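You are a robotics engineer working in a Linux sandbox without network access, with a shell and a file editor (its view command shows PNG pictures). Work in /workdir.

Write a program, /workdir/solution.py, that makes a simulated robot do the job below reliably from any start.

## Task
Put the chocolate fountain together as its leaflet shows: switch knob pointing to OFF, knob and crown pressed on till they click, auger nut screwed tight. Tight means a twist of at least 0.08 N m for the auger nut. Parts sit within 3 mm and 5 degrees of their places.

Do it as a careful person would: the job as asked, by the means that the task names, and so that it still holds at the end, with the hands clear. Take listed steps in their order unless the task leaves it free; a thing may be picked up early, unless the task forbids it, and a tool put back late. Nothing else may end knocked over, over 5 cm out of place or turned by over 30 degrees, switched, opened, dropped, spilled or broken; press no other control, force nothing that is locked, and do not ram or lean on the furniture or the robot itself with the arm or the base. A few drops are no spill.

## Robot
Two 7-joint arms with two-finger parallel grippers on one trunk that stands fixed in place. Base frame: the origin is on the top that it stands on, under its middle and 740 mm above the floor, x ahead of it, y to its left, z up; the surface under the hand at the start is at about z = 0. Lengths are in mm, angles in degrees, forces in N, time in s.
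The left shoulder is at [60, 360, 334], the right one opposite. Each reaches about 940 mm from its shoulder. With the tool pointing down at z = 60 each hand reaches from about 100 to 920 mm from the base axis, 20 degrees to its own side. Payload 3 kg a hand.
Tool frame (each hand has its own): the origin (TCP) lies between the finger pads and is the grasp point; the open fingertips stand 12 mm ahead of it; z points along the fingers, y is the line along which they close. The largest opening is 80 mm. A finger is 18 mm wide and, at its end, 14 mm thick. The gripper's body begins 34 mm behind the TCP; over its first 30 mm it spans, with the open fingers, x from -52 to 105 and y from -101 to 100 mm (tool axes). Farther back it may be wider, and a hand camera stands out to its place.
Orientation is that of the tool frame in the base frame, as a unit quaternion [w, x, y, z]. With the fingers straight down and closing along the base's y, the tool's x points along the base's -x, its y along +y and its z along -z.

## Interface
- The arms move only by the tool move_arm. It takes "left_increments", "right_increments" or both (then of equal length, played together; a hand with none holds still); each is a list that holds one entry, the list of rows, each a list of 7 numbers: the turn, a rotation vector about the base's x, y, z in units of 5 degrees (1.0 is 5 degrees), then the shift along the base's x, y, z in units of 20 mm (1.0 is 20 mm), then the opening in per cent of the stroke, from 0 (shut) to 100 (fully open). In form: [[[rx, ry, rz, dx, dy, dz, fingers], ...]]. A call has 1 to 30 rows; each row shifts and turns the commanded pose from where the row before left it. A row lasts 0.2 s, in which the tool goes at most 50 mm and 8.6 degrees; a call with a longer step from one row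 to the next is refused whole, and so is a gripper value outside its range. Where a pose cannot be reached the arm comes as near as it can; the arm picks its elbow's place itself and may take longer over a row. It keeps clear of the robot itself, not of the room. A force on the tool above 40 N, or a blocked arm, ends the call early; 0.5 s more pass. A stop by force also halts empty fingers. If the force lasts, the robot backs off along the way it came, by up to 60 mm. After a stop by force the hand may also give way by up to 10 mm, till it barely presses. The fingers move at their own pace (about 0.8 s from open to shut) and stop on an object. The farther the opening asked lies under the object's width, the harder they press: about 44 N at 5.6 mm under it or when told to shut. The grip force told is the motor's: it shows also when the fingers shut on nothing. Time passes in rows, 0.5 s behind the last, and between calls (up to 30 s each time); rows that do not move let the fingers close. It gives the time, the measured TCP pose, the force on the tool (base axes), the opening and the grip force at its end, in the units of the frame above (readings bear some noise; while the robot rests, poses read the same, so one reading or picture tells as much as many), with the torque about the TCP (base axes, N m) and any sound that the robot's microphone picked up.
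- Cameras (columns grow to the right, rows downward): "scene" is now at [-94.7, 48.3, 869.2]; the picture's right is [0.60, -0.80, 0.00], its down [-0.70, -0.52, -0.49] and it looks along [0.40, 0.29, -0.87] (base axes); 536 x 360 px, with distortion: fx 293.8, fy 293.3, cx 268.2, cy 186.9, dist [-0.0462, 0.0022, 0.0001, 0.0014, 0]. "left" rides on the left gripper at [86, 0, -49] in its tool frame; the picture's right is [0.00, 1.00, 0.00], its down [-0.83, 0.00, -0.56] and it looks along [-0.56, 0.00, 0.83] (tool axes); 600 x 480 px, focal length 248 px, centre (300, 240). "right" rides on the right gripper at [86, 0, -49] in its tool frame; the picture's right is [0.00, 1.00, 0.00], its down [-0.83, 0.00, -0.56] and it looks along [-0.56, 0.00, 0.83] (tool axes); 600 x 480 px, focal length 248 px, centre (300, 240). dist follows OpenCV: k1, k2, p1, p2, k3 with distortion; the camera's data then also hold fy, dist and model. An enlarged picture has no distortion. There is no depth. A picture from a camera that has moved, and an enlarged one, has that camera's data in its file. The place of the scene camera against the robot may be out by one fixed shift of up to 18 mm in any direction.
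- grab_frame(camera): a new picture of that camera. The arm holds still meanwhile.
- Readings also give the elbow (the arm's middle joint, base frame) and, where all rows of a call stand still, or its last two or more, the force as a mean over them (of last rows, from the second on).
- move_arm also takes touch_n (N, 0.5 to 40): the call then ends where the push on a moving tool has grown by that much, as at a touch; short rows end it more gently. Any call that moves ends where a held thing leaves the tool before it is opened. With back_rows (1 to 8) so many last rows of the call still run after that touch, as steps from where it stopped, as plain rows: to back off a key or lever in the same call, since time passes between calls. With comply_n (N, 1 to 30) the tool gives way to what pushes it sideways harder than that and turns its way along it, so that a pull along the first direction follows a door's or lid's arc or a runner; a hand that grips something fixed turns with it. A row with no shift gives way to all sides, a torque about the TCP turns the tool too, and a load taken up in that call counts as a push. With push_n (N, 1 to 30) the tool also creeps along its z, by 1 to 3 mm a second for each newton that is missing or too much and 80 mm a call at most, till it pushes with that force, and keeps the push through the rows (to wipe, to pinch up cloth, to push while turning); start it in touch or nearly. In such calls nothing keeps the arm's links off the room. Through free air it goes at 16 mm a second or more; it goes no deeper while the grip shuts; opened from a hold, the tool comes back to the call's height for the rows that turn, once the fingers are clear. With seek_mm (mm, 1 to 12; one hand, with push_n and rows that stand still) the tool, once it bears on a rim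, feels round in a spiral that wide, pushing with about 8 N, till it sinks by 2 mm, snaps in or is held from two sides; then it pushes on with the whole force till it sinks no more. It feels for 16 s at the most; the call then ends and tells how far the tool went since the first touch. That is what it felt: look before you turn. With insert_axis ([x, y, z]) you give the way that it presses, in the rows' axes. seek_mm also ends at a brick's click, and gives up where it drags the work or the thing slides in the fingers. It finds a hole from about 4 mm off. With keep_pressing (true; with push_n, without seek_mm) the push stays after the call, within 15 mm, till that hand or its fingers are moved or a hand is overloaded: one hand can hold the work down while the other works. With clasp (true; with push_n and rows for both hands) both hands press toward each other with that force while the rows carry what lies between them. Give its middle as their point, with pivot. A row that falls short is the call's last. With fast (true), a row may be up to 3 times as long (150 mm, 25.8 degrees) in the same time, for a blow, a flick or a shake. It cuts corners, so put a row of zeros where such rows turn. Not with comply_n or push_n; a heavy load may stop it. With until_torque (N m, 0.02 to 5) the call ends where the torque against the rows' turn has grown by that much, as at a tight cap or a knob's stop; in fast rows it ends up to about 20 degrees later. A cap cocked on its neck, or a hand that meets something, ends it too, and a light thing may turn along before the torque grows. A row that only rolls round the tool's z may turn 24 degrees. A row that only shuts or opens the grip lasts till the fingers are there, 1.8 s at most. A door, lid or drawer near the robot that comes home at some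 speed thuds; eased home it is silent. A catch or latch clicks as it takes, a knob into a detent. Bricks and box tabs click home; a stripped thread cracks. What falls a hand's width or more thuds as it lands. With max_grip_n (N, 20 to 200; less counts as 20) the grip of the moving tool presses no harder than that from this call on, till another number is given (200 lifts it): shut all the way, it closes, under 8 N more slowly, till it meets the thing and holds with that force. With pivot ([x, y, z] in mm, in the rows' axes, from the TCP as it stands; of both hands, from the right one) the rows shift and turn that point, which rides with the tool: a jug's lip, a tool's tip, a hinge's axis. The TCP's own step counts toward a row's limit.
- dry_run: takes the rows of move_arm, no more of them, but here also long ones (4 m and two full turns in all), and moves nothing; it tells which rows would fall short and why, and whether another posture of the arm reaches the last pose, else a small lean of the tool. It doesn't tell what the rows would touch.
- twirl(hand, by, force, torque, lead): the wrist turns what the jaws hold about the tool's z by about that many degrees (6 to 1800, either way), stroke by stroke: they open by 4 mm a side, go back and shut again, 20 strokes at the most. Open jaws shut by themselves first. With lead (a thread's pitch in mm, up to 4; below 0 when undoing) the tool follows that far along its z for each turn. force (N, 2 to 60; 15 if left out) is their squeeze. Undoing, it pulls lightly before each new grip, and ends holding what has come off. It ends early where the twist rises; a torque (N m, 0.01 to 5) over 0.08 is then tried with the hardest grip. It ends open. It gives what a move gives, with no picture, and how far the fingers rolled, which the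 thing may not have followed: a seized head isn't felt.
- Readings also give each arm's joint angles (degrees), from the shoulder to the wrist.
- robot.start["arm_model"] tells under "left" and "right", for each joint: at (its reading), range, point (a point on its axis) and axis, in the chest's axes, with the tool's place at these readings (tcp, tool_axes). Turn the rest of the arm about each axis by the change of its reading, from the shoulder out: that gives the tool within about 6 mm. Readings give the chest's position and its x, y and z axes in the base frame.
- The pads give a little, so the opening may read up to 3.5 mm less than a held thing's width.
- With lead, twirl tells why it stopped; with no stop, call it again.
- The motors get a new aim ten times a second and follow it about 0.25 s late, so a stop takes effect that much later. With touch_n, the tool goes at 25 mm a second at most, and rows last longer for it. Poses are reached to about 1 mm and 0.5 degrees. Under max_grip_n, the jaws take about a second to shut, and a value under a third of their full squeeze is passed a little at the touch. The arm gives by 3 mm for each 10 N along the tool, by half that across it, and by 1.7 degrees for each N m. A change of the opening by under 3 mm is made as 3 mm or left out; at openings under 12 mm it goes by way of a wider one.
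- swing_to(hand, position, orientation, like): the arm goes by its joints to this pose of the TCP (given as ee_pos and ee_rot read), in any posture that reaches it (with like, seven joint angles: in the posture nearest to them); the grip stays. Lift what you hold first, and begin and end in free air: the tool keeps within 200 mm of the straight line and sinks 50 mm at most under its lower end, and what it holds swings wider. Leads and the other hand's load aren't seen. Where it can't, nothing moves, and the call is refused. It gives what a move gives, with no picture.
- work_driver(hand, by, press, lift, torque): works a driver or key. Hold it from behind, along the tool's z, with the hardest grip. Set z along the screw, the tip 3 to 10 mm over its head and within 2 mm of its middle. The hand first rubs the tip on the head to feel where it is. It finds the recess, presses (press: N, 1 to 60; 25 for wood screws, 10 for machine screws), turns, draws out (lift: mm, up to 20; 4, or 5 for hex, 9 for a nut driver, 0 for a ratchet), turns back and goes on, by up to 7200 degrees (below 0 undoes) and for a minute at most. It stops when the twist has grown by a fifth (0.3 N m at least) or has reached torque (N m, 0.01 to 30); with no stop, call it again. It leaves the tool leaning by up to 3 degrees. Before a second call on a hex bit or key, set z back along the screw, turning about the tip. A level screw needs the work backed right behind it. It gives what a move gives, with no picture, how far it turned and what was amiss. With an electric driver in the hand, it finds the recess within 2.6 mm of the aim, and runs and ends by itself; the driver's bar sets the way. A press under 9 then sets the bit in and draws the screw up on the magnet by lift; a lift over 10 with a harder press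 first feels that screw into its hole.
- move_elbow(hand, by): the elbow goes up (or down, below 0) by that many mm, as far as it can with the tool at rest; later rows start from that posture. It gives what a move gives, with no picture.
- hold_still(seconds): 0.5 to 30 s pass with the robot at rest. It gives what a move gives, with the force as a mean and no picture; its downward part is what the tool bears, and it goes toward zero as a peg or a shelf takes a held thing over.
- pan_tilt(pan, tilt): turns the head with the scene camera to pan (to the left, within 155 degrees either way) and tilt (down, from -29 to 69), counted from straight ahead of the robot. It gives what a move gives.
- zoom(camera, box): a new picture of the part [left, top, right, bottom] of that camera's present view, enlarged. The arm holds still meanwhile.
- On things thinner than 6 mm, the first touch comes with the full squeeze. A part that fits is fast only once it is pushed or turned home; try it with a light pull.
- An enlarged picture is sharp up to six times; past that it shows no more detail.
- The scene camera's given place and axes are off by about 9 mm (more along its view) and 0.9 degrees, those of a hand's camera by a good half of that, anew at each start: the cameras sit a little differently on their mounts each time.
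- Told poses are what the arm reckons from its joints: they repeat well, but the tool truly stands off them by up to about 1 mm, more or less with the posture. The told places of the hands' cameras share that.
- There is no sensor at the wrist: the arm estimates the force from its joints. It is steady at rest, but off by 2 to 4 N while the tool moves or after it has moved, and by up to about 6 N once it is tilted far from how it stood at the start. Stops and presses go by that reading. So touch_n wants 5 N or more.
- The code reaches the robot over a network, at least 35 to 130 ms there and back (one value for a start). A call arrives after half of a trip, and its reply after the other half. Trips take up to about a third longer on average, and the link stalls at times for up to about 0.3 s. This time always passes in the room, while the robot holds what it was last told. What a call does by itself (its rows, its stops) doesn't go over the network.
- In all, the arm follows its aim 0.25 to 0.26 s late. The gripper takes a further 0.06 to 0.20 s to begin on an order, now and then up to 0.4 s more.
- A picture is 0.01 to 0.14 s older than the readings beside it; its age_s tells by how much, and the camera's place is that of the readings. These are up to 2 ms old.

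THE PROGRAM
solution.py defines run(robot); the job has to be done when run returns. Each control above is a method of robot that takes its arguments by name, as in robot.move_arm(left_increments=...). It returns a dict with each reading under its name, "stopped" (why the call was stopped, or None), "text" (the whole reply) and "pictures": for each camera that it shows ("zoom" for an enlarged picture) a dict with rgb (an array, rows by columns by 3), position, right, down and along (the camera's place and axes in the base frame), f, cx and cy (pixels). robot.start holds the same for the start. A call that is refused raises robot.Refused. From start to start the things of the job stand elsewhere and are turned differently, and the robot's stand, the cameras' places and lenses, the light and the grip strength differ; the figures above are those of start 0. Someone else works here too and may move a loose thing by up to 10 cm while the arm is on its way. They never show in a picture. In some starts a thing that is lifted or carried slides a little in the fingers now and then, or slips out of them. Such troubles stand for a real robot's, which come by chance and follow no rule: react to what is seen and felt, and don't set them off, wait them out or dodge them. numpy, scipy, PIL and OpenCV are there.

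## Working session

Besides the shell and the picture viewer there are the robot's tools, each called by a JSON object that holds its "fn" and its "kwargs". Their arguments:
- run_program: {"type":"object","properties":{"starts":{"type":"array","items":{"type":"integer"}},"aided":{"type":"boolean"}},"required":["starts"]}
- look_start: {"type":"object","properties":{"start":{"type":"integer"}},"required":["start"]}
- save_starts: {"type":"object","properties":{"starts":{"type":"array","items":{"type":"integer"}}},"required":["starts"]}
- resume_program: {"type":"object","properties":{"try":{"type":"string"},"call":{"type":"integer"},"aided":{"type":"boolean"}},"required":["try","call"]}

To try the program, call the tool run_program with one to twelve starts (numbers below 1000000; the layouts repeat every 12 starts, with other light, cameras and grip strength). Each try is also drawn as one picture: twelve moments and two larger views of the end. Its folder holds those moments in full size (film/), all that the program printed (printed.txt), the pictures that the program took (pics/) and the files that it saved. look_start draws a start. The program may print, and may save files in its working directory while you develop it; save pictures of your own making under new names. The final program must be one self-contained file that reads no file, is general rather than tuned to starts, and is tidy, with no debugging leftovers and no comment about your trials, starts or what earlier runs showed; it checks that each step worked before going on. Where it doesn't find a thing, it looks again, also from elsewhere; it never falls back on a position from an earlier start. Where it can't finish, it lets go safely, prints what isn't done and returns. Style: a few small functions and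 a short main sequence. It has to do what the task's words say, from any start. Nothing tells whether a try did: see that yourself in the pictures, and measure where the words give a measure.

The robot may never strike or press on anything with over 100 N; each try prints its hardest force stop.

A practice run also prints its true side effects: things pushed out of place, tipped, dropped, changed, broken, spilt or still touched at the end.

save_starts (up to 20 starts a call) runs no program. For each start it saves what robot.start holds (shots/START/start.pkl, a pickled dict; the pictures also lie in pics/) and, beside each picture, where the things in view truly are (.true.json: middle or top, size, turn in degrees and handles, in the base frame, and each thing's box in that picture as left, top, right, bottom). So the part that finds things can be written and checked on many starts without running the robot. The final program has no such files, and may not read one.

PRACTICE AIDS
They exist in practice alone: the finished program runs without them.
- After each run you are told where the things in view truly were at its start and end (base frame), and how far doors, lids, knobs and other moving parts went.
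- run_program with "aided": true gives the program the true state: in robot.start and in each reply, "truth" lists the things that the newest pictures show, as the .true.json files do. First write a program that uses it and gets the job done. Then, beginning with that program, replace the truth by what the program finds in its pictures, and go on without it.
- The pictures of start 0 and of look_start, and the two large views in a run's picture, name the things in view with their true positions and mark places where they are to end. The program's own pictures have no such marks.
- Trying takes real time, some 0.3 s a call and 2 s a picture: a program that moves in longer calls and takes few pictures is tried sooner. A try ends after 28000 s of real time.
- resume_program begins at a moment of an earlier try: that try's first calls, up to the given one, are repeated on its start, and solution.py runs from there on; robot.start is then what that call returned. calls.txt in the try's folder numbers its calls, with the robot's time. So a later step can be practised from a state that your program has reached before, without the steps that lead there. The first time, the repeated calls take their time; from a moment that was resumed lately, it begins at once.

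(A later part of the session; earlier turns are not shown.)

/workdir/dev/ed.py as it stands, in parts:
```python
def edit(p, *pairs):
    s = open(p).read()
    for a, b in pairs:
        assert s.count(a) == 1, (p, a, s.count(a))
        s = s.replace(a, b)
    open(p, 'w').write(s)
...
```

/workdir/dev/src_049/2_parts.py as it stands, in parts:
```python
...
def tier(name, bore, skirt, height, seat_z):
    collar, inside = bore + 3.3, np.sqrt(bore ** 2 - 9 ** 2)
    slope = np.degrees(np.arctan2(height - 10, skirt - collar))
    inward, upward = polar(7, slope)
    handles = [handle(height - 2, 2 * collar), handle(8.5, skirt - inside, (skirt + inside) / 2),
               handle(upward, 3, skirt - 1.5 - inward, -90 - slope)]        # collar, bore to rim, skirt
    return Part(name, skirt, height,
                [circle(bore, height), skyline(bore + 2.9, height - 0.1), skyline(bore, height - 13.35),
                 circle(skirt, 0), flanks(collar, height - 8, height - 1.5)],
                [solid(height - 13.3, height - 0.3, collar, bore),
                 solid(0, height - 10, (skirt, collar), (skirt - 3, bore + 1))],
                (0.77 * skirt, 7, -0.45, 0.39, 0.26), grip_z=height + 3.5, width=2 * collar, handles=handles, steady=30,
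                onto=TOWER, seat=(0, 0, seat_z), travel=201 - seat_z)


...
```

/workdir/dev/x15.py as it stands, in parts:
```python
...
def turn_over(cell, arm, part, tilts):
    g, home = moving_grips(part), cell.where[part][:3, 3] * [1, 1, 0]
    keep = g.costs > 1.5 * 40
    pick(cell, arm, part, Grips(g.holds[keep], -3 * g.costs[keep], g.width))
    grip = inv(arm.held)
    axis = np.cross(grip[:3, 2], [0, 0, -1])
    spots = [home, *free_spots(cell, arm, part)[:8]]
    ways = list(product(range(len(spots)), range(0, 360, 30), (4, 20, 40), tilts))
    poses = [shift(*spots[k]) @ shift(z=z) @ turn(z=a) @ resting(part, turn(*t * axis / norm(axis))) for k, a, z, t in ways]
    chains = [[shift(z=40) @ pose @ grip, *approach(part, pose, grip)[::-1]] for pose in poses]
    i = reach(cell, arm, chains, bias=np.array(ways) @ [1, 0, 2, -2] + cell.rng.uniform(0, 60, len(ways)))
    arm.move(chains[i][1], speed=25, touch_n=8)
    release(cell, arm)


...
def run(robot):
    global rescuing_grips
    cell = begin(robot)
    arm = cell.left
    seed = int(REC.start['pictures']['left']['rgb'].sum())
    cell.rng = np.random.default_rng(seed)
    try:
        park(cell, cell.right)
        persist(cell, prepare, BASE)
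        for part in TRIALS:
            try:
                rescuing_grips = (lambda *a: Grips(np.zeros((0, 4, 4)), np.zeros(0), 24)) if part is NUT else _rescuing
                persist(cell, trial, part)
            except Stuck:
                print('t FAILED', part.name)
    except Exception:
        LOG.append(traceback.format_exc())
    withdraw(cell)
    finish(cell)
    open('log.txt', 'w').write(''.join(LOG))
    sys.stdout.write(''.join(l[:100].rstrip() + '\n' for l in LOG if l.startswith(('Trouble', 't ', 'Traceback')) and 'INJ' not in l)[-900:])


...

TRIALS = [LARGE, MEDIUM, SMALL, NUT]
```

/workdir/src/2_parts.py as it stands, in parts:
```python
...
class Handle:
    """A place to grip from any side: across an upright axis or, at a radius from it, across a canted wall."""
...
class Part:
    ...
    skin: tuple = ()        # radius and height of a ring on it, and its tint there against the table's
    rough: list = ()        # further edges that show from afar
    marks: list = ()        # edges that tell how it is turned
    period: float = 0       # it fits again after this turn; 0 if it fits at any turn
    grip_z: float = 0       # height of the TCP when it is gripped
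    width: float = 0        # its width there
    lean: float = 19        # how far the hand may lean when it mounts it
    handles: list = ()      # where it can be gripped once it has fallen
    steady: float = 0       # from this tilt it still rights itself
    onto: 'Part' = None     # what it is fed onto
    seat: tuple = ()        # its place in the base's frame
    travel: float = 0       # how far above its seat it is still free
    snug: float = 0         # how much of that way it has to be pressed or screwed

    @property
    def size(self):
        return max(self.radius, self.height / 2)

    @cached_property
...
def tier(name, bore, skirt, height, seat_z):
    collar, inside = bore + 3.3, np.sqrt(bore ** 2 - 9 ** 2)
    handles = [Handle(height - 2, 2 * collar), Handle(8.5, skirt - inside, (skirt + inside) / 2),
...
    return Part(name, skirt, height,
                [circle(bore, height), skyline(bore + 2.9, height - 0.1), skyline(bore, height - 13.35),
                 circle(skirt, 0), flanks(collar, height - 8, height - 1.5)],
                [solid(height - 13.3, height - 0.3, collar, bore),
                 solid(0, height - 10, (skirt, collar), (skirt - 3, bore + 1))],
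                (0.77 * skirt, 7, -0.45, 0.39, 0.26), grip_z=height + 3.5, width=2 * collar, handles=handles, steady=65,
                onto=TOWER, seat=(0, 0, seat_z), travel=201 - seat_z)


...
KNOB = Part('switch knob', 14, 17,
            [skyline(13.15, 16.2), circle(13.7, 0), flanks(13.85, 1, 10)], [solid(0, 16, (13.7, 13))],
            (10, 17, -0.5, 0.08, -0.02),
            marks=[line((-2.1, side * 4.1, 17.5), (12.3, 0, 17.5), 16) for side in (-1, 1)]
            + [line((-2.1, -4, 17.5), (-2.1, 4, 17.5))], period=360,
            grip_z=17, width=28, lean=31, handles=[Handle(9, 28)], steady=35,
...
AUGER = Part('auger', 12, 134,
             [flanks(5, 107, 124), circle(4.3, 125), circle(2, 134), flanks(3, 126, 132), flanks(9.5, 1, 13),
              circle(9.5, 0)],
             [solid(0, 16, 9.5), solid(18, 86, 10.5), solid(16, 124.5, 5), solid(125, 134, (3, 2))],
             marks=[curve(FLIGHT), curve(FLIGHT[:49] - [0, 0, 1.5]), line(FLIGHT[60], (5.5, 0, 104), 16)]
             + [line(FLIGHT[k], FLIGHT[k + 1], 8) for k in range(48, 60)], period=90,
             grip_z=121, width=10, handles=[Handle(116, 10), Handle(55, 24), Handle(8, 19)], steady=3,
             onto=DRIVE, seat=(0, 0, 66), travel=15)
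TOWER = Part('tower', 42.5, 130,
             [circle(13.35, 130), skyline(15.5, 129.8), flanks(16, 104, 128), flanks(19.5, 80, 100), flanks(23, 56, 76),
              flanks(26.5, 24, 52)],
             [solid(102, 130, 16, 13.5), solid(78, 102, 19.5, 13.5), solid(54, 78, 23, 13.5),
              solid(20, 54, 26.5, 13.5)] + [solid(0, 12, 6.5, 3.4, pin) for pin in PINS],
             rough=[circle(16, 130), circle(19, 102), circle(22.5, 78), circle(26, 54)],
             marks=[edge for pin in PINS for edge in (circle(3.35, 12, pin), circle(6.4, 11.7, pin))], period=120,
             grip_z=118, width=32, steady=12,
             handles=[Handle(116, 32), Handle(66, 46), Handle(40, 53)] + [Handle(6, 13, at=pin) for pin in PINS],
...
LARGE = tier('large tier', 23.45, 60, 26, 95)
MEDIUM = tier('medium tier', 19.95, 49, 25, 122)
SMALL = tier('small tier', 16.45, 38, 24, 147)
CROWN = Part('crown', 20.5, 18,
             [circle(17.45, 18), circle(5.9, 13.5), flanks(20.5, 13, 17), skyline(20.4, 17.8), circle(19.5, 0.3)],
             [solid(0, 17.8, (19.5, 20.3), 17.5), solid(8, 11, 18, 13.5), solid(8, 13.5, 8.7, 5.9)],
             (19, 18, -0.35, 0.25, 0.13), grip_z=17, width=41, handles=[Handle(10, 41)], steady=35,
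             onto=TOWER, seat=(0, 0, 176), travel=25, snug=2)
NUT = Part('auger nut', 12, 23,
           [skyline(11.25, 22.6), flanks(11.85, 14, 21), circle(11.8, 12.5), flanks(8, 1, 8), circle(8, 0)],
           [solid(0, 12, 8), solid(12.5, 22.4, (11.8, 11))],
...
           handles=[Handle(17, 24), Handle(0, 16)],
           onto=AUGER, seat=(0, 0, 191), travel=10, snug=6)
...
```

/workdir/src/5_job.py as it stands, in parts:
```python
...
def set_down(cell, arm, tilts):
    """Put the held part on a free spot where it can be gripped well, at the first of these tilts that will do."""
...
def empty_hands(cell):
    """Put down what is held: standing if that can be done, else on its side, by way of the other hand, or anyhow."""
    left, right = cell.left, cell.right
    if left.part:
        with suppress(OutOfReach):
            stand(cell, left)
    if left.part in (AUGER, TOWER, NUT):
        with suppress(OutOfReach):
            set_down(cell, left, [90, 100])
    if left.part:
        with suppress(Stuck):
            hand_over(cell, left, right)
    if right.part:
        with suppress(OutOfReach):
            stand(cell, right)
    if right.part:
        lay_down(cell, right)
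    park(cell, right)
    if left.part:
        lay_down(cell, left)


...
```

```bash
cd /workdir; grep -v "fit#\|=== \|^TRUE" runs/057_start126/log.txt | sed -n 6,30p | cut -c1-190; echo; awk '/flip of auger nut/{f=1} f' runs/057_start127/log.txt | grep -v "=== " | uniq | head -24 | cut -c1-170
```

```text
[69] t=120.1 any_way_up large tier from [142.96 900.99  95.25] middle [152.34 948.9   13.37] axis [ 0.01 -0.01 -1.  ] tilt 179 share 0.92 (16s)
   survey: {'base': [380, 480], 'large tier': [152, 949]} missing []
[74] t=143.5 reach [106. 974.  51.] lean 46 q [-86.  67.  -6.  54.  15. 105.   9.] plan-q [-3.  0.  6. -1. -5.  0.  2.] err 0.3/0.4 (4.1s)
   HOLD left gap 11.3 rel 119 tilt 126 true 125
   PICK left large tier True gap 11.3 lean 46
[82] t=156.1 move_arm stopped=stopped in row 6 (left hand): the held thing left the tool z=[191.5, 891.9, 127.9] F=[0.3, -0.7, -2.8] gap=0.0 {}
Trouble: the large tier slipped out of the fingers.
[101] t=192.7 any_way_up large tier from [112. 898.  12.] middle [ 98.29 901.46  13.19] axis [-0. -0. -1.] tilt 180 share 0.92 (21s)
   survey: {'base': [380, 480], 'large tier': [98, 901]} missing []
[106] t=222.3 reach [ 55. 931.  52.] lean 45 q [-77.  58. -20.  74.  17.  97.  -6.] plan-q [-14.  -2.  20.   0. -14.  -2.   8.] err 0.4/0.1 (4.0s)
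[110] t=228.2 move_arm stopped=stopped in row 4 (left hand): the held thing left the tool z=[58.2, 899.9, 60.2] F=[1.6, -0.6, -3.5] gap=0.0 {}
Trouble: the large tier slipped out of the fingers.
[129] t=263.7 any_way_up large tier from [136. 902.  12.] middle [115.33 903.34  13.24] axis [-0.  0. -1.] tilt 180 share 0.91 (18s)
   survey: {'base': [380, 480], 'large tier': [115, 903]} missing []
[134] t=291.0 reach [ 75. 938.  52.] lean 45 q [-72.  60. -24.  71.  17.  98.  -9.] plan-q [-16.  -3.  24.   0. -17.  -2.  10.] err 0.3/0.1 (4.5s)
[138] t=297.3 move_arm stopped=stopped in row 4 (left hand): the held thing left the tool z=[75.7, 906.2, 61.1] F=[1.6, -1.8, 0.6] gap=2.7 {}
Trouble: the large tier slipped out of the fingers.
[157] t=332.3 any_way_up large tier from [136. 902.  12.] middle [118.41 904.    12.82] axis [-0. -0. -1.] tilt 180 share 0.91 (22s)
   survey: {'base': [380, 480], 'large tier': [118, 904]} missing []
[162] t=362.5 reach [164. 931.  52.] lean 45 q [-64.  61. -25.  70.  19.  99.  -9.] plan-q [-16.  -3.  25.   0. -18.  -2.  10.] err 0.4/0.2 (6.7s)
   HOLD left gap 10.3 rel 114 tilt 122 true 121
   PICK left large tier True gap 10.3 lean 45
[170] t=377.0 reach [231. 846. 119.] lean 63 q [ -76.   52.   -0.   76.   12.  114. -101.] plan-q [-0. -0.  1.  0. -0. -0.  0.] err 0.3/0.2 (9.1s)
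   SETDOWN left tilt 51 lean 63 [260. 834.  47.]
[191] t=415.1 any_way_up large tier from [259.65 823.86  54.91] middle [293.99 843.75  12.71] axis [-0.    0.01 -1.  ] tilt 180 share 0.92 (13s)

Trouble: INJECTED flip of auger nut at row 0: part near [ 72. 886.  50.].
TRUE auger nut [37.0, 899.0, 12.0] [0.0, 24.0] yaw -126.0 tilt 180
[514] t=1168.4 any_way_up auger nut from [ 61.47 890.93  51.63] middle [ 51.1  895.99  28.46] axis [0.41 0.09 0.91] tilt 25 share 0.17 (9s)
TRUE auger nut [37.0, 899.0, 12.0] [0.0, 24.0] yaw -126.0 tilt 180
[522] t=1197.4 any_way_up auger nut from [108. 770.  28.] middle [109.21 769.64  32.42] axis [-0.71 -0.01  0.7 ] tilt 45 share 0.43 (8s)
TRUE auger nut [37.0, 899.0, 12.0] [0.0, 24.0] yaw -126.0 tilt 180
[529] t=1220.7 any_way_up auger nut from [248.  54.  20.] middle [256.08  48.65  24.97] axis [-0.   -0.85  0.52] tilt 59 share 0.44 (10s)
TRUE auger nut [37.0, 899.0, 12.0] [0.0, 24.0] yaw -126.0 tilt 180
[536] t=1246.4 any_way_up auger nut from [336. 554.  28.] middle [341.   563.47  28.1 ] axis [0.66 0.04 0.75] tilt 41 share 0.16 (7s)
TRUE auger nut [37.0, 899.0, 12.0] [0.0, 24.0] yaw -126.0 tilt 180
[544] t=1271.8 any_way_up auger nut from [292.  62.  28.] middle [291.51  69.18  11.36] axis [-0.05  0.01  1.  ] tilt 3 share 0.45 (8s)
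TRUE auger nut [37.0, 899.0, 12.0] [0.0, 24.0] yaw -126.0 tilt 180
[551] t=1295.2 any_way_up auger nut from [236. 510.  12.] middle [245.62 519.18  11.19] axis [-0.35  0.1   0.93] tilt 21 share 0.44 (7s)
TRUE auger nut [37.0, 899.0, 12.0] [0.0, 24.0] yaw -126.0 tilt 180
   survey: {'base': [365, 490], 'auger nut': [203, 696]} missing []
[564] t=1323.9 reach [203. 700.  63.] lean 55 q [-32.  42. -43. 120.  34.  90. -11.] plan-q [-39. -11.  39.   2. -19. -10.  17.] err 0.4/0.3 (3.0s)
[565] t=1323.9 fit#326 auger nut at [208.02 694.41   0.01] yaw 0.0 tilt 0.0 moved [ 5.22 -1.93  0.01] [0. 0. 0.] share 0.20 (0.1s)
Trouble: the auger nut is not where it was expected.
TRUE auger nut [37.0, 899.0, 12.0] [0.0, 24.0] yaw -126.0 tilt 180
[584] t=1357.6 any_way_up auger nut from [202.8  696.34  11.5 ] middle [215.44 679.2   18.69] axis [ 0.19 -0.37  0.91] tilt 25 share 0.33 (8s)
TRUE auger nut [37.0, 899.0, 12.0] [0.0, 24.0] yaw -126.0 tilt 180
[592] t=1383.9 any_way_up auger nut from [360. 566.  20.] middle [362.74 569.25  15.6 ] axis [ 0.03  0.88 -0.48] tilt 119 share 0.29 (6s)
TRUE auger nut [37.0, 899.0, 12.0] [0.0, 24.0] yaw -126.0 tilt 180
[600] t=1408.7 any_way_up auger nut from [264. 534.  20.] middle [263.48 541.11  20.99] axis [-0.07  0.83 -0.55] tilt 123 share 0.41 (8s)
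```

```bash
cd /workdir; PYTHONPATH=dev python3 - <<'E'
from ed import *
edit('src/2_parts.py',
 ("handles=handles, steady=65,","handles=handles, steady=30,"),
 ("    steady: float = 0       # from this tilt it still rights itself\n","    steady: float = 0       # from this tilt it still rights itself\n    lying: float = 0        # the tilt to lay it down at, if it lies still on its side\n"),
 ("Handle(8, 19)], steady=3,","Handle(8, 19)], steady=3, lying=90,"),
 ("width=32, steady=12,","width=32, steady=12, lying=90,"),
 ("lean=0, steady=18,","lean=0, steady=18, lying=62,"))
edit('src/5_job.py',
 ("""    if left.part in (AUGER, TOWER, NUT):
        with suppress(OutOfReach):
            set_down(cell, left, [90, 100])
""","""    if left.part and left.part.lying:
        with suppress(OutOfReach):
            set_down(cell, left, [left.part.lying, left.part.lying + 10])
"""))
edit('dev/x15.py',("TRIALS = [LARGE, MEDIUM, SMALL, NUT]","TRIALS = [[LARGE, NUT, KNOB], [MEDIUM, NUT, CROWN], [LARGE, SMALL, NUT]]"),
 ("for part in TRIALS:","for part in TRIALS[seed % 3]:"),("bias=np.array(ways) @ [1, 0, 2, -2]","bias=np.array(ways) @ [1, 0, 5, -2]"))
E
dev/build.sh dev/dbg.py dev/x15.py
```

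```text
1767 solution.py
```

{"fn": "run_program", "kwargs": {"starts": [129,130,131,132,133], "aided": true}}

```text
start 129: the program ran to its end; ended at 2216 s after 1084 calls; force stops 1, the hardest at 44 N; side effects: none; picture: runs/058_start129/film.png
truly, at the start (base frame, mm): fountain base middle [351.0, 480.0, 40.0], turned -91.0 degrees; steel basin middle [385.0, 692.0, 22.0], turned -68.0 degrees; auger middle [215.0, 649.0, 79.0], turned -76.0 degrees; tower middle [201.0, 794.0, 65.0], turned -52.0 degrees; large tier middle [400.0, 313.0, 13.0], turned -94.0 degrees; medium tier middle [232.0, 315.0, 13.0], turned -77.0 degrees; small tier middle [310.0, 195.0, 12.0], turned -90.0 degrees; switch knob middle [215.0, 218.0, 9.0], turned -48.0 degrees; crown middle [439.0, 192.0, 9.0], turned -95.0 degrees; auger nut middle [154.0, 492.0, 12.0], turned -67.0 degrees; pump leaflet middle [589.0, 140.0, 133.0], turned -90.0 degrees; thumb nut middle [309.0, -76.0, 123.0], turned -90.0 degrees; thumb nut middle [265.0, 1.0, 123.0], turned -90.0 degrees; clamp ring middle [265.0, -39.0, 116.0], turned -90.0 degrees; pump housing middle [265.0, -67.0, 97.0], turned -90.0 degrees; thumb nut middle [221.0, -76.0, 123.0], turned -90.0 degrees
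truly, at the end (base frame, mm): fountain base middle [351.0, 480.0, 40.0], turned -91.0 degrees; steel basin middle [385.0, 692.0, 22.0], turned -68.0 degrees; auger middle [215.0, 649.0, 79.0], turned -76.0 degrees; medium tier middle [232.0, 315.0, 13.0], turned -77.0 degrees; small tier middle [310.0, 195.0, 12.0], turned -90.0 degrees; switch knob middle [89.0, 719.0, 9.0], turned -40.0 degrees; crown middle [439.0, 192.0, 9.0], turned -95.0 degrees; auger nut middle [59.0, 806.0, 12.0], turned 17.0 degrees; thumb nut middle [309.0, -76.0, 123.0], turned -90.0 degrees; drying stand middle [215.0, 649.0, 12.0], turned -96.0 degrees; thumb nut middle [221.0, -76.0, 123.0], turned -90.0 degrees; clamp ring middle [265.0, -39.0, 116.0], turned -90.0 degrees; pump housing middle [265.0, -67.0, 97.0], turned -90.0 degrees; lock cap middle [265.0, -50.0, 94.0], turned -90.0 degrees; coin trap middle [265.0, -50.0, 86.0], turned -90.0 degrees; thumb nut middle [265.0, 1.0, 123.0], turned -90.0 degrees
t RECOVERED large tier 0 0
Trouble: the left arm was stopped on its way.
Trouble: the hand cannot get a good grip on the auger nut.
Trouble: the hand cannot get a good grip on the auger nut.
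Trouble: the hand cannot get a good grip on the auger nut.
t RECOVERED auger nut 0 0
Trouble: the left arm cannot reach the place.
Trouble: the left arm cannot reach the place.
Trouble: the left arm cannot reach the place.
Trouble: the left arm cannot reach the place.
Trouble: the left arm cannot reach the place.
Trouble: the left arm cannot reach the place.
t FAILED switch knob
t 2216.0 calls 1084

start 130: the program ran to its end; ended at 1425 s after 782 calls; force stops 0; side effects: none; picture: runs/058_start130/film.png
truly, at the start (base frame, mm): fountain base middle [355.0, 476.0, 40.0], turned -85.0 degrees; steel basin middle [382.0, 703.0, 22.0], turned -72.0 degrees; large tier middle [400.0, 310.0, 13.0], turned -90.0 degrees; medium tier middle [234.0, 307.0, 13.0], turned -102.0 degrees; small tier middle [310.0, 195.0, 12.0], turned -90.0 degrees; switch knob middle [163.0, 190.0, 9.0], turned -35.0 degrees; crown middle [440.0, 188.0, 9.0], turned -73.0 degrees; pump leaflet middle [589.0, 140.0, 133.0], turned -90.0 degrees; fountain leaflet middle [589.0, 570.0, 133.0], turned -90.0 degrees; feeder leaflet middle [791.0, 320.0, 133.0], turned 90.0 degrees; prize wheel leaflet middle [675.0, -187.0, 133.0], turned 0.0 degrees; thumb nut middle [309.0, -76.0, 123.0], turned -90.0 degrees; thumb nut middle [265.0, 1.0, 123.0], turned -90.0 degrees; clamp ring middle [265.0, -39.0, 116.0], turned -90.0 degrees; coin trap middle [265.0, -50.0, 86.0], turned -90.0 degrees; pump housing middle [265.0, -67.0, 97.0], turned -90.0 degrees
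truly, at the end (base frame, mm): fountain base middle [355.0, 476.0, 40.0], turned -85.0 degrees; steel basin middle [382.0, 703.0, 22.0], turned -72.0 degrees; auger middle [146.0, 596.0, 79.0], turned -46.0 degrees; tower middle [234.0, 812.0, 65.0], turned -17.0 degrees; large tier middle [110.0, 726.0, 13.0], turned -176.0 degrees; medium tier middle [234.0, 307.0, 13.0], turned -102.0 degrees; small tier middle [129.0, 923.0, 12.0], turned 95.0 degrees; switch knob middle [163.0, 190.0, 9.0], turned -35.0 degrees; crown middle [440.0, 188.0, 9.0], turned -73.0 degrees; auger nut middle [61.0, 845.0, 12.0], turned -111.0 degrees; thumb nut middle [309.0, -76.0, 123.0], turned -90.0 degrees; thumb nut middle [221.0, -76.0, 123.0], turned -90.0 degrees; clamp ring middle [265.0, -39.0, 116.0], turned -90.0 degrees; pump housing middle [265.0, -67.0, 97.0], turned -90.0 degrees; drying stand middle [146.0, 596.0, 12.0], turned -66.0 degrees; lock cap middle [265.0, -50.0, 94.0], turned -90.0 degrees
Trouble: the large tier slipped out of the fingers.
t RECOVERED large tier 0 0
t RECOVERED small tier 1 0
Trouble: the hand cannot get a good grip on the auger nut.
Trouble: the hand cannot get a good grip on the auger nut.
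Trouble: the hand cannot get a good grip on the auger nut.
Trouble: the hand cannot get a good grip on the auger nut.
Trouble: the hand cannot get a good grip on the auger nut.
t FAILED auger nut
t 1424.5 calls 782

start 131: the program ran to its end; ended at 1515 s after 852 calls; force stops 0; side effects: none; picture: runs/058_start131/film.png
truly, at the start (base frame, mm): fountain base middle [355.0, 481.0, 40.0], turned -89.0 degrees; steel basin middle [385.0, 690.0, 22.0], turned -65.0 degrees; auger middle [147.0, 621.0, 79.0], turned -42.0 degrees; tower middle [222.0, 766.0, 65.0], turned -42.0 degrees; large tier middle [390.0, 316.0, 13.0], turned -85.0 degrees; medium tier middle [221.0, 333.0, 13.0], turned -98.0 degrees; small tier middle [310.0, 195.0, 12.0], turned -90.0 degrees; switch knob middle [231.0, 196.0, 9.0], turned 4.0 degrees; crown middle [403.0, 138.0, 9.0], turned -91.0 degrees; auger nut middle [174.0, 524.0, 12.0], turned -102.0 degrees; pump leaflet middle [589.0, 140.0, 133.0], turned -90.0 degrees; drying stand middle [147.0, 621.0, 12.0], turned -62.0 degrees; thumb nut middle [309.0, -76.0, 123.0], turned -90.0 degrees; thumb nut middle [265.0, 1.0, 123.0], turned -90.0 degrees; clamp ring middle [265.0, -39.0, 116.0], turned -90.0 degrees; prize wheel leaflet middle [675.0, -187.0, 133.0], turned 0.0 degrees
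truly, at the end (base frame, mm): fountain base middle [355.0, 481.0, 40.0], turned -89.0 degrees; steel basin middle [385.0, 690.0, 22.0], turned -65.0 degrees; auger middle [147.0, 621.0, 79.0], turned -42.0 degrees; large tier middle [390.0, 316.0, 13.0], turned -85.0 degrees; medium tier middle [145.0, 882.0, 13.0], turned -130.0 degrees; small tier middle [310.0, 195.0, 12.0], turned -90.0 degrees; switch knob middle [231.0, 196.0, 9.0], turned 4.0 degrees; crown middle [95.0, 697.0, 9.0], turned -122.0 degrees; auger nut middle [93.0, 779.0, 12.0], turned 179.0 degrees; thumb nut middle [309.0, -76.0, 123.0], turned -90.0 degrees; thumb nut middle [221.0, -76.0, 123.0], turned -90.0 degrees; clamp ring middle [265.0, -39.0, 116.0], turned -90.0 degrees; drying stand middle [147.0, 621.0, 12.0], turned -62.0 degrees; pump housing middle [265.0, -67.0, 97.0], turned -90.0 degrees; lock cap middle [265.0, -50.0, 94.0], turned -90.0 degrees; coin trap middle [265.0, -50.0, 86.0], turned -90.0 degrees
t RECOVERED medium tier 0 0
Trouble: the hand cannot get a good grip on the auger nut.
Trouble: the hand cannot get a good grip on the auger nut.
Trouble: the hand cannot get a good grip on the auger nut.
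Trouble: the hand cannot get a good grip on the auger nut.
Trouble: the hand cannot get a good grip on the auger nut.
t FAILED auger nut
Trouble: the left arm cannot reach the place.
Trouble: the left arm cannot reach the place.
Trouble: the left arm cannot reach the place.
Trouble: the left arm cannot reach the place.
Trouble: the left arm cannot reach the place.
Trouble: the left arm cannot reach the place.
t FAILED crown
t 1515.4 calls 852

start 132: the program ran to its end; ended at 2481 s after 1169 calls; force stops 0; side effects: none; picture: runs/058_start132/film.png
truly, at the start (base frame, mm): fountain base middle [335.0, 466.0, 40.0], turned -92.0 degrees; steel basin middle [385.0, 690.0, 22.0], turned -65.0 degrees; auger middle [199.0, 650.0, 79.0], turned -86.0 degrees; tower middle [236.0, 808.0, 65.0], turned -31.0 degrees; large tier middle [400.0, 310.0, 13.0], turned -90.0 degrees; medium tier middle [217.0, 311.0, 13.0], turned -100.0 degrees; small tier middle [310.0, 195.0, 12.0], turned -90.0 degrees; switch knob middle [110.0, 253.0, 9.0], turned -20.0 degrees; crown middle [402.0, 175.0, 9.0], turned -70.0 degrees; auger nut middle [176.0, 554.0, 12.0], turned -99.0 degrees; pump leaflet middle [589.0, 140.0, 133.0], turned -90.0 degrees; thumb nut middle [309.0, -76.0, 123.0], turned -90.0 degrees; thumb nut middle [265.0, 1.0, 123.0], turned -90.0 degrees; drying stand middle [199.0, 650.0, 12.0], turned -106.0 degrees; clamp ring middle [265.0, -39.0, 116.0], turned -90.0 degrees; coin trap middle [265.0, -50.0, 86.0], turned -90.0 degrees
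truly, at the end (base frame, mm): fountain base middle [335.0, 466.0, 40.0], turned -92.0 degrees; steel basin middle [385.0, 690.0, 22.0], turned -65.0 degrees; auger middle [198.0, 650.0, 79.0], turned -86.0 degrees; tower middle [236.0, 808.0, 65.0], turned -31.0 degrees; medium tier middle [217.0, 311.0, 13.0], turned -100.0 degrees; switch knob middle [110.0, 253.0, 9.0], turned -20.0 degrees; crown middle [402.0, 175.0, 9.0], turned -70.0 degrees; auger nut middle [320.0, 839.0, 12.0], turned -172.0 degrees; thumb nut middle [309.0, -76.0, 123.0], turned -90.0 degrees; drying stand middle [199.0, 650.0, 12.0], turned -106.0 degrees; thumb nut middle [221.0, -76.0, 123.0], turned -90.0 degrees; clamp ring middle [265.0, -39.0, 116.0], turned -90.0 degrees; pump housing middle [265.0, -67.0, 97.0], turned -90.0 degrees; lock cap middle [265.0, -50.0, 94.0], turned -90.0 degrees; coin trap middle [265.0, -50.0, 86.0], turned -90.0 degrees; thumb nut middle [265.0, 1.0, 123.0], turned -90.0 degrees
t RECOVERED large tier 0 0
t RECOVERED small tier 0 0
Trouble: the hand cannot get a good grip on the auger nut.
Trouble: the hand cannot get a good grip on the auger nut.
Trouble: the hand cannot get a good grip on the auger nut.
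Trouble: the hand cannot get a good grip on the auger nut.
Trouble: the hand cannot get a good grip on the auger nut.
t FAILED auger nut
t 2480.8 calls 1169

start 133: the program ran to its end; ended at 3196 s after 1398 calls; force stops 0; side effects: none; picture: runs/058_start133/film.png
truly, at the start (base frame, mm): fountain base middle [345.0, 480.0, 40.0], turned -93.0 degrees; steel basin middle [385.0, 690.0, 22.0], turned -65.0 degrees; auger middle [223.0, 688.0, 79.0], turned -52.0 degrees; large tier middle [400.0, 310.0, 13.0], turned -90.0 degrees; medium tier middle [269.0, 330.0, 13.0], turned -95.0 degrees; small tier middle [310.0, 195.0, 12.0], turned -90.0 degrees; switch knob middle [170.0, 248.0, 9.0], turned 8.0 degrees; crown middle [416.0, 200.0, 9.0], turned -81.0 degrees; pump leaflet middle [589.0, 140.0, 133.0], turned -90.0 degrees; fountain leaflet middle [589.0, 570.0, 133.0], turned -90.0 degrees; thumb nut middle [309.0, -76.0, 123.0], turned -90.0 degrees; thumb nut middle [265.0, 1.0, 123.0], turned -90.0 degrees; feeder leaflet middle [791.0, 320.0, 133.0], turned 90.0 degrees; prize wheel leaflet middle [675.0, -186.0, 133.0], turned 0.0 degrees; clamp ring middle [265.0, -39.0, 116.0], turned -90.0 degrees; drying stand middle [223.0, 688.0, 12.0], turned -72.0 degrees
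truly, at the end (base frame, mm): fountain base middle [345.0, 480.0, 40.0], turned -93.0 degrees; steel basin middle [385.0, 690.0, 22.0], turned -65.0 degrees; auger middle [223.0, 688.0, 79.0], turned -52.0 degrees; tower middle [121.0, 655.0, 65.0], turned -57.0 degrees; large tier middle [400.0, 310.0, 13.0], turned -90.0 degrees; small tier middle [310.0, 195.0, 12.0], turned -90.0 degrees; switch knob middle [170.0, 248.0, 9.0], turned 8.0 degrees; crown middle [96.0, 780.0, 9.0], turned 13.0 degrees; thumb nut middle [309.0, -76.0, 123.0], turned -90.0 degrees; drying stand middle [223.0, 688.0, 12.0], turned -72.0 degrees; thumb nut middle [221.0, -76.0, 123.0], turned -90.0 degrees; clamp ring middle [265.0, -39.0, 116.0], turned -90.0 degrees; pump housing middle [265.0, -67.0, 97.0], turned -90.0 degrees; coin trap middle [265.0, -50.0, 86.0], turned -90.0 degrees; thumb nut middle [265.0, 1.0, 123.0], turned -90.0 degrees; prize wheel leaflet middle [675.0, -186.0, 133.0], turned 0.0 degrees
t RECOVERED medium tier 1 0
Trouble: the hand cannot get a good grip on the auger nut.
Trouble: the hand cannot get a good grip on the auger nut.
Trouble: the hand cannot get a good grip on the auger nut.
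Trouble: the hand cannot get a good grip on the auger nut.
Trouble: the hand cannot get a good grip on the auger nut.
t FAILED auger nut
Trouble: the fingers did not get hold of the crown.
Trouble: the left arm cannot reach the place.
Trouble: the left arm cannot reach the place.
Trouble: the left arm cannot reach the place.
Trouble: the left arm cannot reach the place.
Trouble: the left arm cannot reach the place.
t FAILED crown
t 3195.5 calls 1398
```

```bash
cd /workdir; ls; ls src dev; wc -l src/*; ls -d runs/* 2>/dev/null | tail -20
```

```text
dev
pics
runs
shots
solution.py
src
start0
v
dev:
base.py
bench.py
bench2.py
bench3.py
bench4.py
build.sh
cases.pkl
ck.txt
dbg.py
dims.py
dims2.py
e1.py
e2.py
e3.py
e4.py
e5.py
e6.py
ed.py
g1.py
g2.py
geo.py
kin.py
log.sh
mock.py
mont.py
off.py
pinch.pkl
prog.py
rec.py
rec.sh
ref.pkl
refit.py
resume.txt
show.py
src_040
src_041
src_042
src_048
src_049
src_052
src_swing_backup
t1.py
t10.py
t11.py
t12.py
t13.py
t14.py
t15.py
t2.py
t20.py
t21.py
t22.py
t23.py
t24.py
t25.py
t26.py
t27.py
t28.py
t3.py
t30.py
t31.py
t32.py
t33.py
t34.py
t35.py
t36.py
t37.py
t38.py
t39.py
t4.py
t40.py
t41.py
t42.py
t43.py
t44.py
t45.py
t46.py
t47.py
t5.py
t50.py
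t51.py
t52.py
t53.py
t54.py
t55.py
t6.py
t7.py
t8.py
t9.py
trial.py
vstat.py
x1.py
x10.py
x11.py
x12.py
x13.py
x14.py
x15.py
x2.py
x3.py
x4.py
x5.py
x6.py
x7.py
x8.py
x9.py

src:
1_geometry.py
2_parts.py
3_arm.py
4_vision.py
5_job.py
   79 src/1_geometry.py
  206 src/2_parts.py
  259 src/3_arm.py
  232 src/4_vision.py
  671 src/5_job.py
 1447 total
runs/052_start116
runs/052_start117
runs/052_start118
runs/052_start119
runs/052_start120
runs/052_start121
runs/052_start122
runs/052_start123
runs/053_start124
runs/054_start124
runs/055_start124
runs/056_start125
runs/057_start126
runs/057_start127
runs/057_start128
runs/058_start129
runs/058_start130
runs/058_start131
runs/058_start132
runs/058_start133
```

```bash
cd /workdir; cat src/1_geometry.py src/2_parts.py
```

```text
"""Assemble the chocolate fountain in the order of its leaflet.

Every part is found with the hand cameras by fitting its outline to pictures, gripped from above,
measured again in the hand, fed onto its seat with a force limit, and checked there by eye.
The left arm builds; a part that it cannot grip upright is first set down where it can.
Lengths are in mm and angles in degrees; poses are 4 x 4 matrices in the base frame.
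"""
from contextlib import suppress
from dataclasses import dataclass
from functools import cached_property
from itertools import product

import cv2
import numpy as np
from numpy.linalg import inv, norm
from scipy.optimize import least_squares
from scipy.sparse.csgraph import dijkstra
from scipy.spatial.transform import Rotation


class Stuck(Exception):
    """A step did not work out."""


class OutOfReach(Stuck):
    """The arm cannot get there in any of the ways offered."""


# ---------------------------------------------------------------- poses

def shift(x=0., y=0., z=0.):
    pose = np.eye(4)
    pose[:3, 3] = x, y, z
    return pose


def turn(x=0., y=0., z=0.):
    pose = np.eye(4)
    pose[:3, :3] = Rotation.from_rotvec([x, y, z], degrees=True).as_matrix()
    return pose


def nudges(steps):
    """Poses for rows of (shift x, y, z, turn x, y, z)."""
    steps = np.asarray(steps, float)
    poses = np.zeros(steps.shape[:-1] + (4, 4)) + np.eye(4)
    poses[..., :3, :3] = Rotation.from_rotvec(steps[..., 3:], degrees=True).as_matrix()
    poses[..., :3, 3] = steps[..., :3]
    return poses


def apply(poses, points):
    return points @ np.swapaxes(poses[..., :3, :3], -1, -2) + poses[..., None, :3, 3]


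def difference(start, end):
    """The shift and the rotation vector, in base axes, that lead from one pose to another."""
    spin = Rotation.from_matrix(end[..., :3, :3] @ np.swapaxes(start[..., :3, :3], -1, -2))
    return end[..., :3, 3] - start[..., :3, 3], spin.as_rotvec(degrees=True)


def yaw_of(pose):
    return np.degrees(np.arctan2(pose[1, 0], pose[0, 0]))


def tilt_of(pose):
    return np.degrees(np.arccos(np.clip(pose[2, 2], -1, 1)))


def upright(pose, z):
    """The same place and turn, standing straight at this height."""
    return shift(*pose[:2, 3], z) @ turn(z=yaw_of(pose))


def pointing_down(heading=0., lean=0.):
    """The tool's turn with its camera facing `heading` and the fingers swung that way by `lean`."""
    return turn(z=heading) @ turn(y=-lean) @ turn(y=180)


# ---------------------------------------------------------------- the parts
# A part's frame has its origin in the middle of its underside, with z up.

def polar(radius, angle):
    return radius * np.cos(np.radians(angle)), radius * np.sin(np.radians(angle))


def curve(points):
    """An edge along these points. An edge is a function of the eye's place: points and tangents."""
    points = np.array(points, float)
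    tangents = np.diff(points, axis=0)
    return lambda eye: ((points[1:] + points[:-1]) / 2, tangents / norm(tangents, axis=1, keepdims=True))


def line(start, end, count=8):
    return curve(np.linspace(start, end, count + 1))


def circle(radius, z, at=(0, 0)):
    count = int(12 + 1.5 * radius)
    x, y = polar(radius / np.cos(np.pi / count), np.linspace(0, 360, count + 1))
    return curve(np.c_[x + at[0], y + at[1], np.full_like(x, z)])


def square(half, z):
    corners = [(half, half, z), (-half, half, z), (-half, -half, z), (half, -half, z)]
    return [line(corners[k - 1], corners[k], 5) for k in range(4)]


def skyline(radius, z):
    """The far half of a circle: the outline of a rounded top."""
    def edge(eye):
        points, tangents = circle(radius, z)(eye)
        far = points[:, :2] @ eye[:2] < 0
        return points[far], tangents[far]
    return edge


def flanks(radius, low, high, at=(0, 0)):
    """The two outlines of an upright cylinder."""
    def edge(eye):
        away = eye[:2] - at
        half = np.arccos(min(1., radius / norm(away)))
        angles = np.degrees(np.arctan2(away[1], away[0]) + np.array([-half, half]))
        heights = np.linspace(low, high, int(3 + (high - low) / 2.5) if half > 0.9 else 0)
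        points = np.array([[*np.add(at, polar(radius, a)), z] for a in angles for z in heights]).reshape(-1, 3)
        return points, np.tile([0., 0., 1.], (len(points), 1))
    return edge


def solid(low, high, outer, inner=0., at=(0, 0)):
    """An upright tube; a pair of radii (at the foot, at the top) makes it conical."""
    return [*at, low, high, *np.broadcast_to(outer, 2), *np.broadcast_to(inner, 2)]


@dataclass
class Handle:
    """A place to grip from any side: across an upright axis or, at a radius from it, across a canted wall."""
    z: float
    width: float
    radius: float = 0
    cant: float = 0
    at: tuple = (0, 0)

    def holds(self, headings, leans):
        """The tool's poses, in the part's frame, with the fingers on it."""
        return np.array([shift(*self.at) @ turn(z=heading) @ shift(0, self.radius, self.z) @ turn(x=self.cant)
                         @ pointing_down(0, lean) @ turn(z=roll) @ shift(z=-3)
                         for heading, lean, roll in product(headings, leans, (0, 180) if self.radius else (0,))])


@dataclass(eq=False)
class Part:
    name: str
    radius: float
    height: float
    edges: list             # what is fitted to pictures
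    solids: list            # what hides edges and is in the hand's way
    skin: tuple = ()        # radius and height of a ring on it, and its tint there against the table's
    rough: list = ()        # further edges that show from afar
    marks: list = ()        # edges that tell how it is turned
    period: float = 0       # it fits again after this turn; 0 if it fits at any turn
    grip_z: float = 0       # height of the TCP when it is gripped
    width: float = 0        # its width there
    lean: float = 19        # how far the hand may lean when it mounts it
    handles: list = ()      # where it can be gripped once it has fallen
    steady: float = 0       # from this tilt it still rights itself
    lying: float = 0        # the tilt to lay it down at, if it lies still on its side
    onto: 'Part' = None     # what it is fed onto
    seat: tuple = ()        # its place in the base's frame
    travel: float = 0       # how far above its seat it is still free
    snug: float = 0         # how much of that way it has to be pressed or screwed

    @property
    def size(self):
        return max(self.radius, self.height / 2)

    @cached_property
    def tubes(self):
        """Its solids as straight tubes, a cone in steps: x, y, bottom, top, outer and inner radius."""
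        tubes = []
        for x, y, low, high, *radii in self.solids:
            levels = np.linspace([low, *radii[::2]], [high, *radii[1::2]], 2 + int(abs(radii[0] - radii[1]) / 8))
            tubes += [[x, y, a[0], b[0], max(a[1], b[1]), min(a[2], b[2])] for a, b in zip(levels, levels[1:])]
        return np.float32(tubes).T

    @cached_property
    def rims(self):
        """Points round the foot and the top of each of its solids."""
        return np.array([(x + dx, y + dy, z) for x, y, low, high, *radii in self.solids
                         for z, radius in zip((low, high), radii) for dx, dy in zip(*polar(radius, np.arange(0, 360, 30)))])

    def distances(self, pose, points):
        """How far these points are from each of its tubes."""
        x, y, z = np.moveaxis(np.float32(apply(inv(pose), points)), -1, 0)[..., None]
        at_x, at_y, low, high, outer, inner = self.tubes
        radius = np.hypot(x - at_x, y - at_y)
        return np.hypot(radius - radius.clip(inner, outer), z - z.clip(low, high))


def resting(part, pose):
    """This pose, raised or lowered till the part touches the table."""
    return shift(z=-apply(pose, part.rims)[:, 2].min()) @ pose


def gaps_to(scene, points):
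    """How far each of these points is from the parts of a scene."""
    return np.min([part.distances(pose, points).min(-1) for part, pose in scene.items()], 0)


def tier(name, bore, skirt, height, seat_z):
    collar, inside = bore + 3.3, np.sqrt(bore ** 2 - 9 ** 2)
    handles = [Handle(height - 2, 2 * collar), Handle(8.5, skirt - inside, (skirt + inside) / 2),
               Handle(4.5, 4, skirt - 7.5, -130)]        # the collar, from the bore to the rim, and the skirt's wall
    return Part(name, skirt, height,
                [circle(bore, height), skyline(bore + 2.9, height - 0.1), skyline(bore, height - 13.35),
                 circle(skirt, 0), flanks(collar, height - 8, height - 1.5)],
                [solid(height - 13.3, height - 0.3, collar, bore),
                 solid(0, height - 10, (skirt, collar), (skirt - 3, bore + 1))],
                (0.77 * skirt, 7, -0.45, 0.39, 0.26), grip_z=height + 3.5, width=2 * collar, handles=handles, steady=30,
                onto=TOWER, seat=(0, 0, seat_z), travel=201 - seat_z)


PINS = [polar(36, angle) for angle in (60, 180, 300)]
FLIGHT = np.array([(*polar(12.1, 30 * k), 16.7 + 1.45 * k) for k in range(61)])     # the corners of the auger's screw

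BASE = Part('base', 75, 80,
            [circle(50, 52), flanks(15.9, 54, 63), circle(15.9, 52), skyline(15.85, 64)],
            [solid(0, 52, (75, 64)), solid(52, 64, 16), solid(0, 26, 44, at=(88, 0))],
            (58, 50, -0.07, 0.88, 0.42),
            marks=[line((75, side * 44, 26), (115, side * 41, 26)) for side in (-1, 1)]
            + [line((130, -25, 26), (130, 25, 26))], period=360, grip_z=67, width=32, seat=(0, 0, 0))
DRIVE = Part('drive', 3, 16, square(1.95, 16) + square(3, 14.2), [solid(0, 14, 2.9)], seat=(0, 0, 64))
SHAFT = Part('switch shaft', 3, 11, [circle(2.25, 11), flanks(3, 3, 9.5)], [solid(0, 11, (3, 2.2))], seat=(102, 0, 26))
KNOB = Part('switch knob', 14, 17,
            [skyline(13.15, 16.2), circle(13.7, 0), flanks(13.85, 1, 10)], [solid(0, 16, (13.7, 13))],
            (10, 17, -0.5, 0.08, -0.02),
            marks=[line((-2.1, side * 4.1, 17.5), (12.3, 0, 17.5), 16) for side in (-1, 1)]
            + [line((-2.1, -4, 17.5), (-2.1, 4, 17.5))], period=360,
            grip_z=17, width=28, lean=31, handles=[Handle(9, 28)], steady=35,
            onto=SHAFT, seat=(102, 0, 26), travel=12, snug=2)
BASIN = Part('basin', 80, 44,
             [circle(16.45, 12), circle(47.1, 3), flanks(20, 4, 10)],
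             [solid(0, 12, 20, 16.4), solid(0, 3, 47, 16.4), solid(2, 34, (48, 80), (46, 77.5)),
              solid(34, 44, 80, 77.5)] + [solid(3, 14, (3, 2), at=pin) for pin in PINS],
             rough=[circle(78, 44)],
             marks=[edge for pin in PINS for edge in (circle(2.05, 14, pin), flanks(3, 4, 12, pin))], period=120,
             grip_z=16.5, width=40, lean=8, handles=[Handle(13.5, 40), Handle(37, 3, 79)], steady=20,
             onto=BASE, seat=(0, 0, 52), travel=29)
STAND = Part('drying stand', 28, 24, [circle(27, 12), circle(28, 0)], [solid(0, 12, 28), solid(12, 24, 3)],
             (22, 12, 0.19, 0.29, 0.42))
AUGER = Part('auger', 12, 134,
             [flanks(5, 107, 124), circle(4.3, 125), circle(2, 134), flanks(3, 126, 132), flanks(9.5, 1, 13),
              circle(9.5, 0)],
             [solid(0, 16, 9.5), solid(18, 86, 10.5), solid(16, 124.5, 5), solid(125, 134, (3, 2))],
             marks=[curve(FLIGHT), curve(FLIGHT[:49] - [0, 0, 1.5]), line(FLIGHT[60], (5.5, 0, 104), 16)]
             + [line(FLIGHT[k], FLIGHT[k + 1], 8) for k in range(48, 60)], period=90,
             grip_z=121, width=10, handles=[Handle(116, 10), Handle(55, 24), Handle(8, 19)], steady=3, lying=90,
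             onto=DRIVE, seat=(0, 0, 66), travel=15)
TOWER = Part('tower', 42.5, 130,
             [circle(13.35, 130), skyline(15.5, 129.8), flanks(16, 104, 128), flanks(19.5, 80, 100), flanks(23, 56, 76),
              flanks(26.5, 24, 52)],
             [solid(102, 130, 16, 13.5), solid(78, 102, 19.5, 13.5), solid(54, 78, 23, 13.5),
              solid(20, 54, 26.5, 13.5)] + [solid(0, 12, 6.5, 3.4, pin) for pin in PINS],
             rough=[circle(16, 130), circle(19, 102), circle(22.5, 78), circle(26, 54)],
             marks=[edge for pin in PINS for edge in (circle(3.35, 12, pin), circle(6.4, 11.7, pin))], period=120,
             grip_z=118, width=32, steady=12, lying=90,
             handles=[Handle(116, 32), Handle(66, 46), Handle(40, 53)] + [Handle(6, 13, at=pin) for pin in PINS],
             onto=BASIN, seat=(0, 0, 55), travel=146)
LARGE = tier('large tier', 23.45, 60, 26, 95)
MEDIUM = tier('medium tier', 19.95, 49, 25, 122)
SMALL = tier('small tier', 16.45, 38, 24, 147)
CROWN = Part('crown', 20.5, 18,
             [circle(17.45, 18), circle(5.9, 13.5), flanks(20.5, 13, 17), skyline(20.4, 17.8), circle(19.5, 0.3)],
             [solid(0, 17.8, (19.5, 20.3), 17.5), solid(8, 11, 18, 13.5), solid(8, 13.5, 8.7, 5.9)],
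             (19, 18, -0.35, 0.25, 0.13), grip_z=17, width=41, handles=[Handle(10, 41)], steady=35,
             onto=TOWER, seat=(0, 0, 176), travel=25, snug=2)
NUT = Part('auger nut', 12, 23,
           [skyline(11.25, 22.6), flanks(11.85, 14, 21), circle(11.8, 12.5), flanks(8, 1, 8), circle(8, 0)],
           [solid(0, 12, 8), solid(12.5, 22.4, (11.8, 11))],
           (6, 23, 0.67, 0.12, 0.08), grip_z=24, width=24, lean=0, steady=18, lying=62,
           handles=[Handle(17, 24), Handle(0, 16)],
           onto=AUGER, seat=(0, 0, 191), travel=10, snug=6)
FIXED = [BASE, DRIVE, SHAFT]
TIERS = [LARGE, MEDIUM, SMALL]
STEPS = [KNOB, BASIN, AUGER, TOWER, *TIERS, CROWN, NUT]
```

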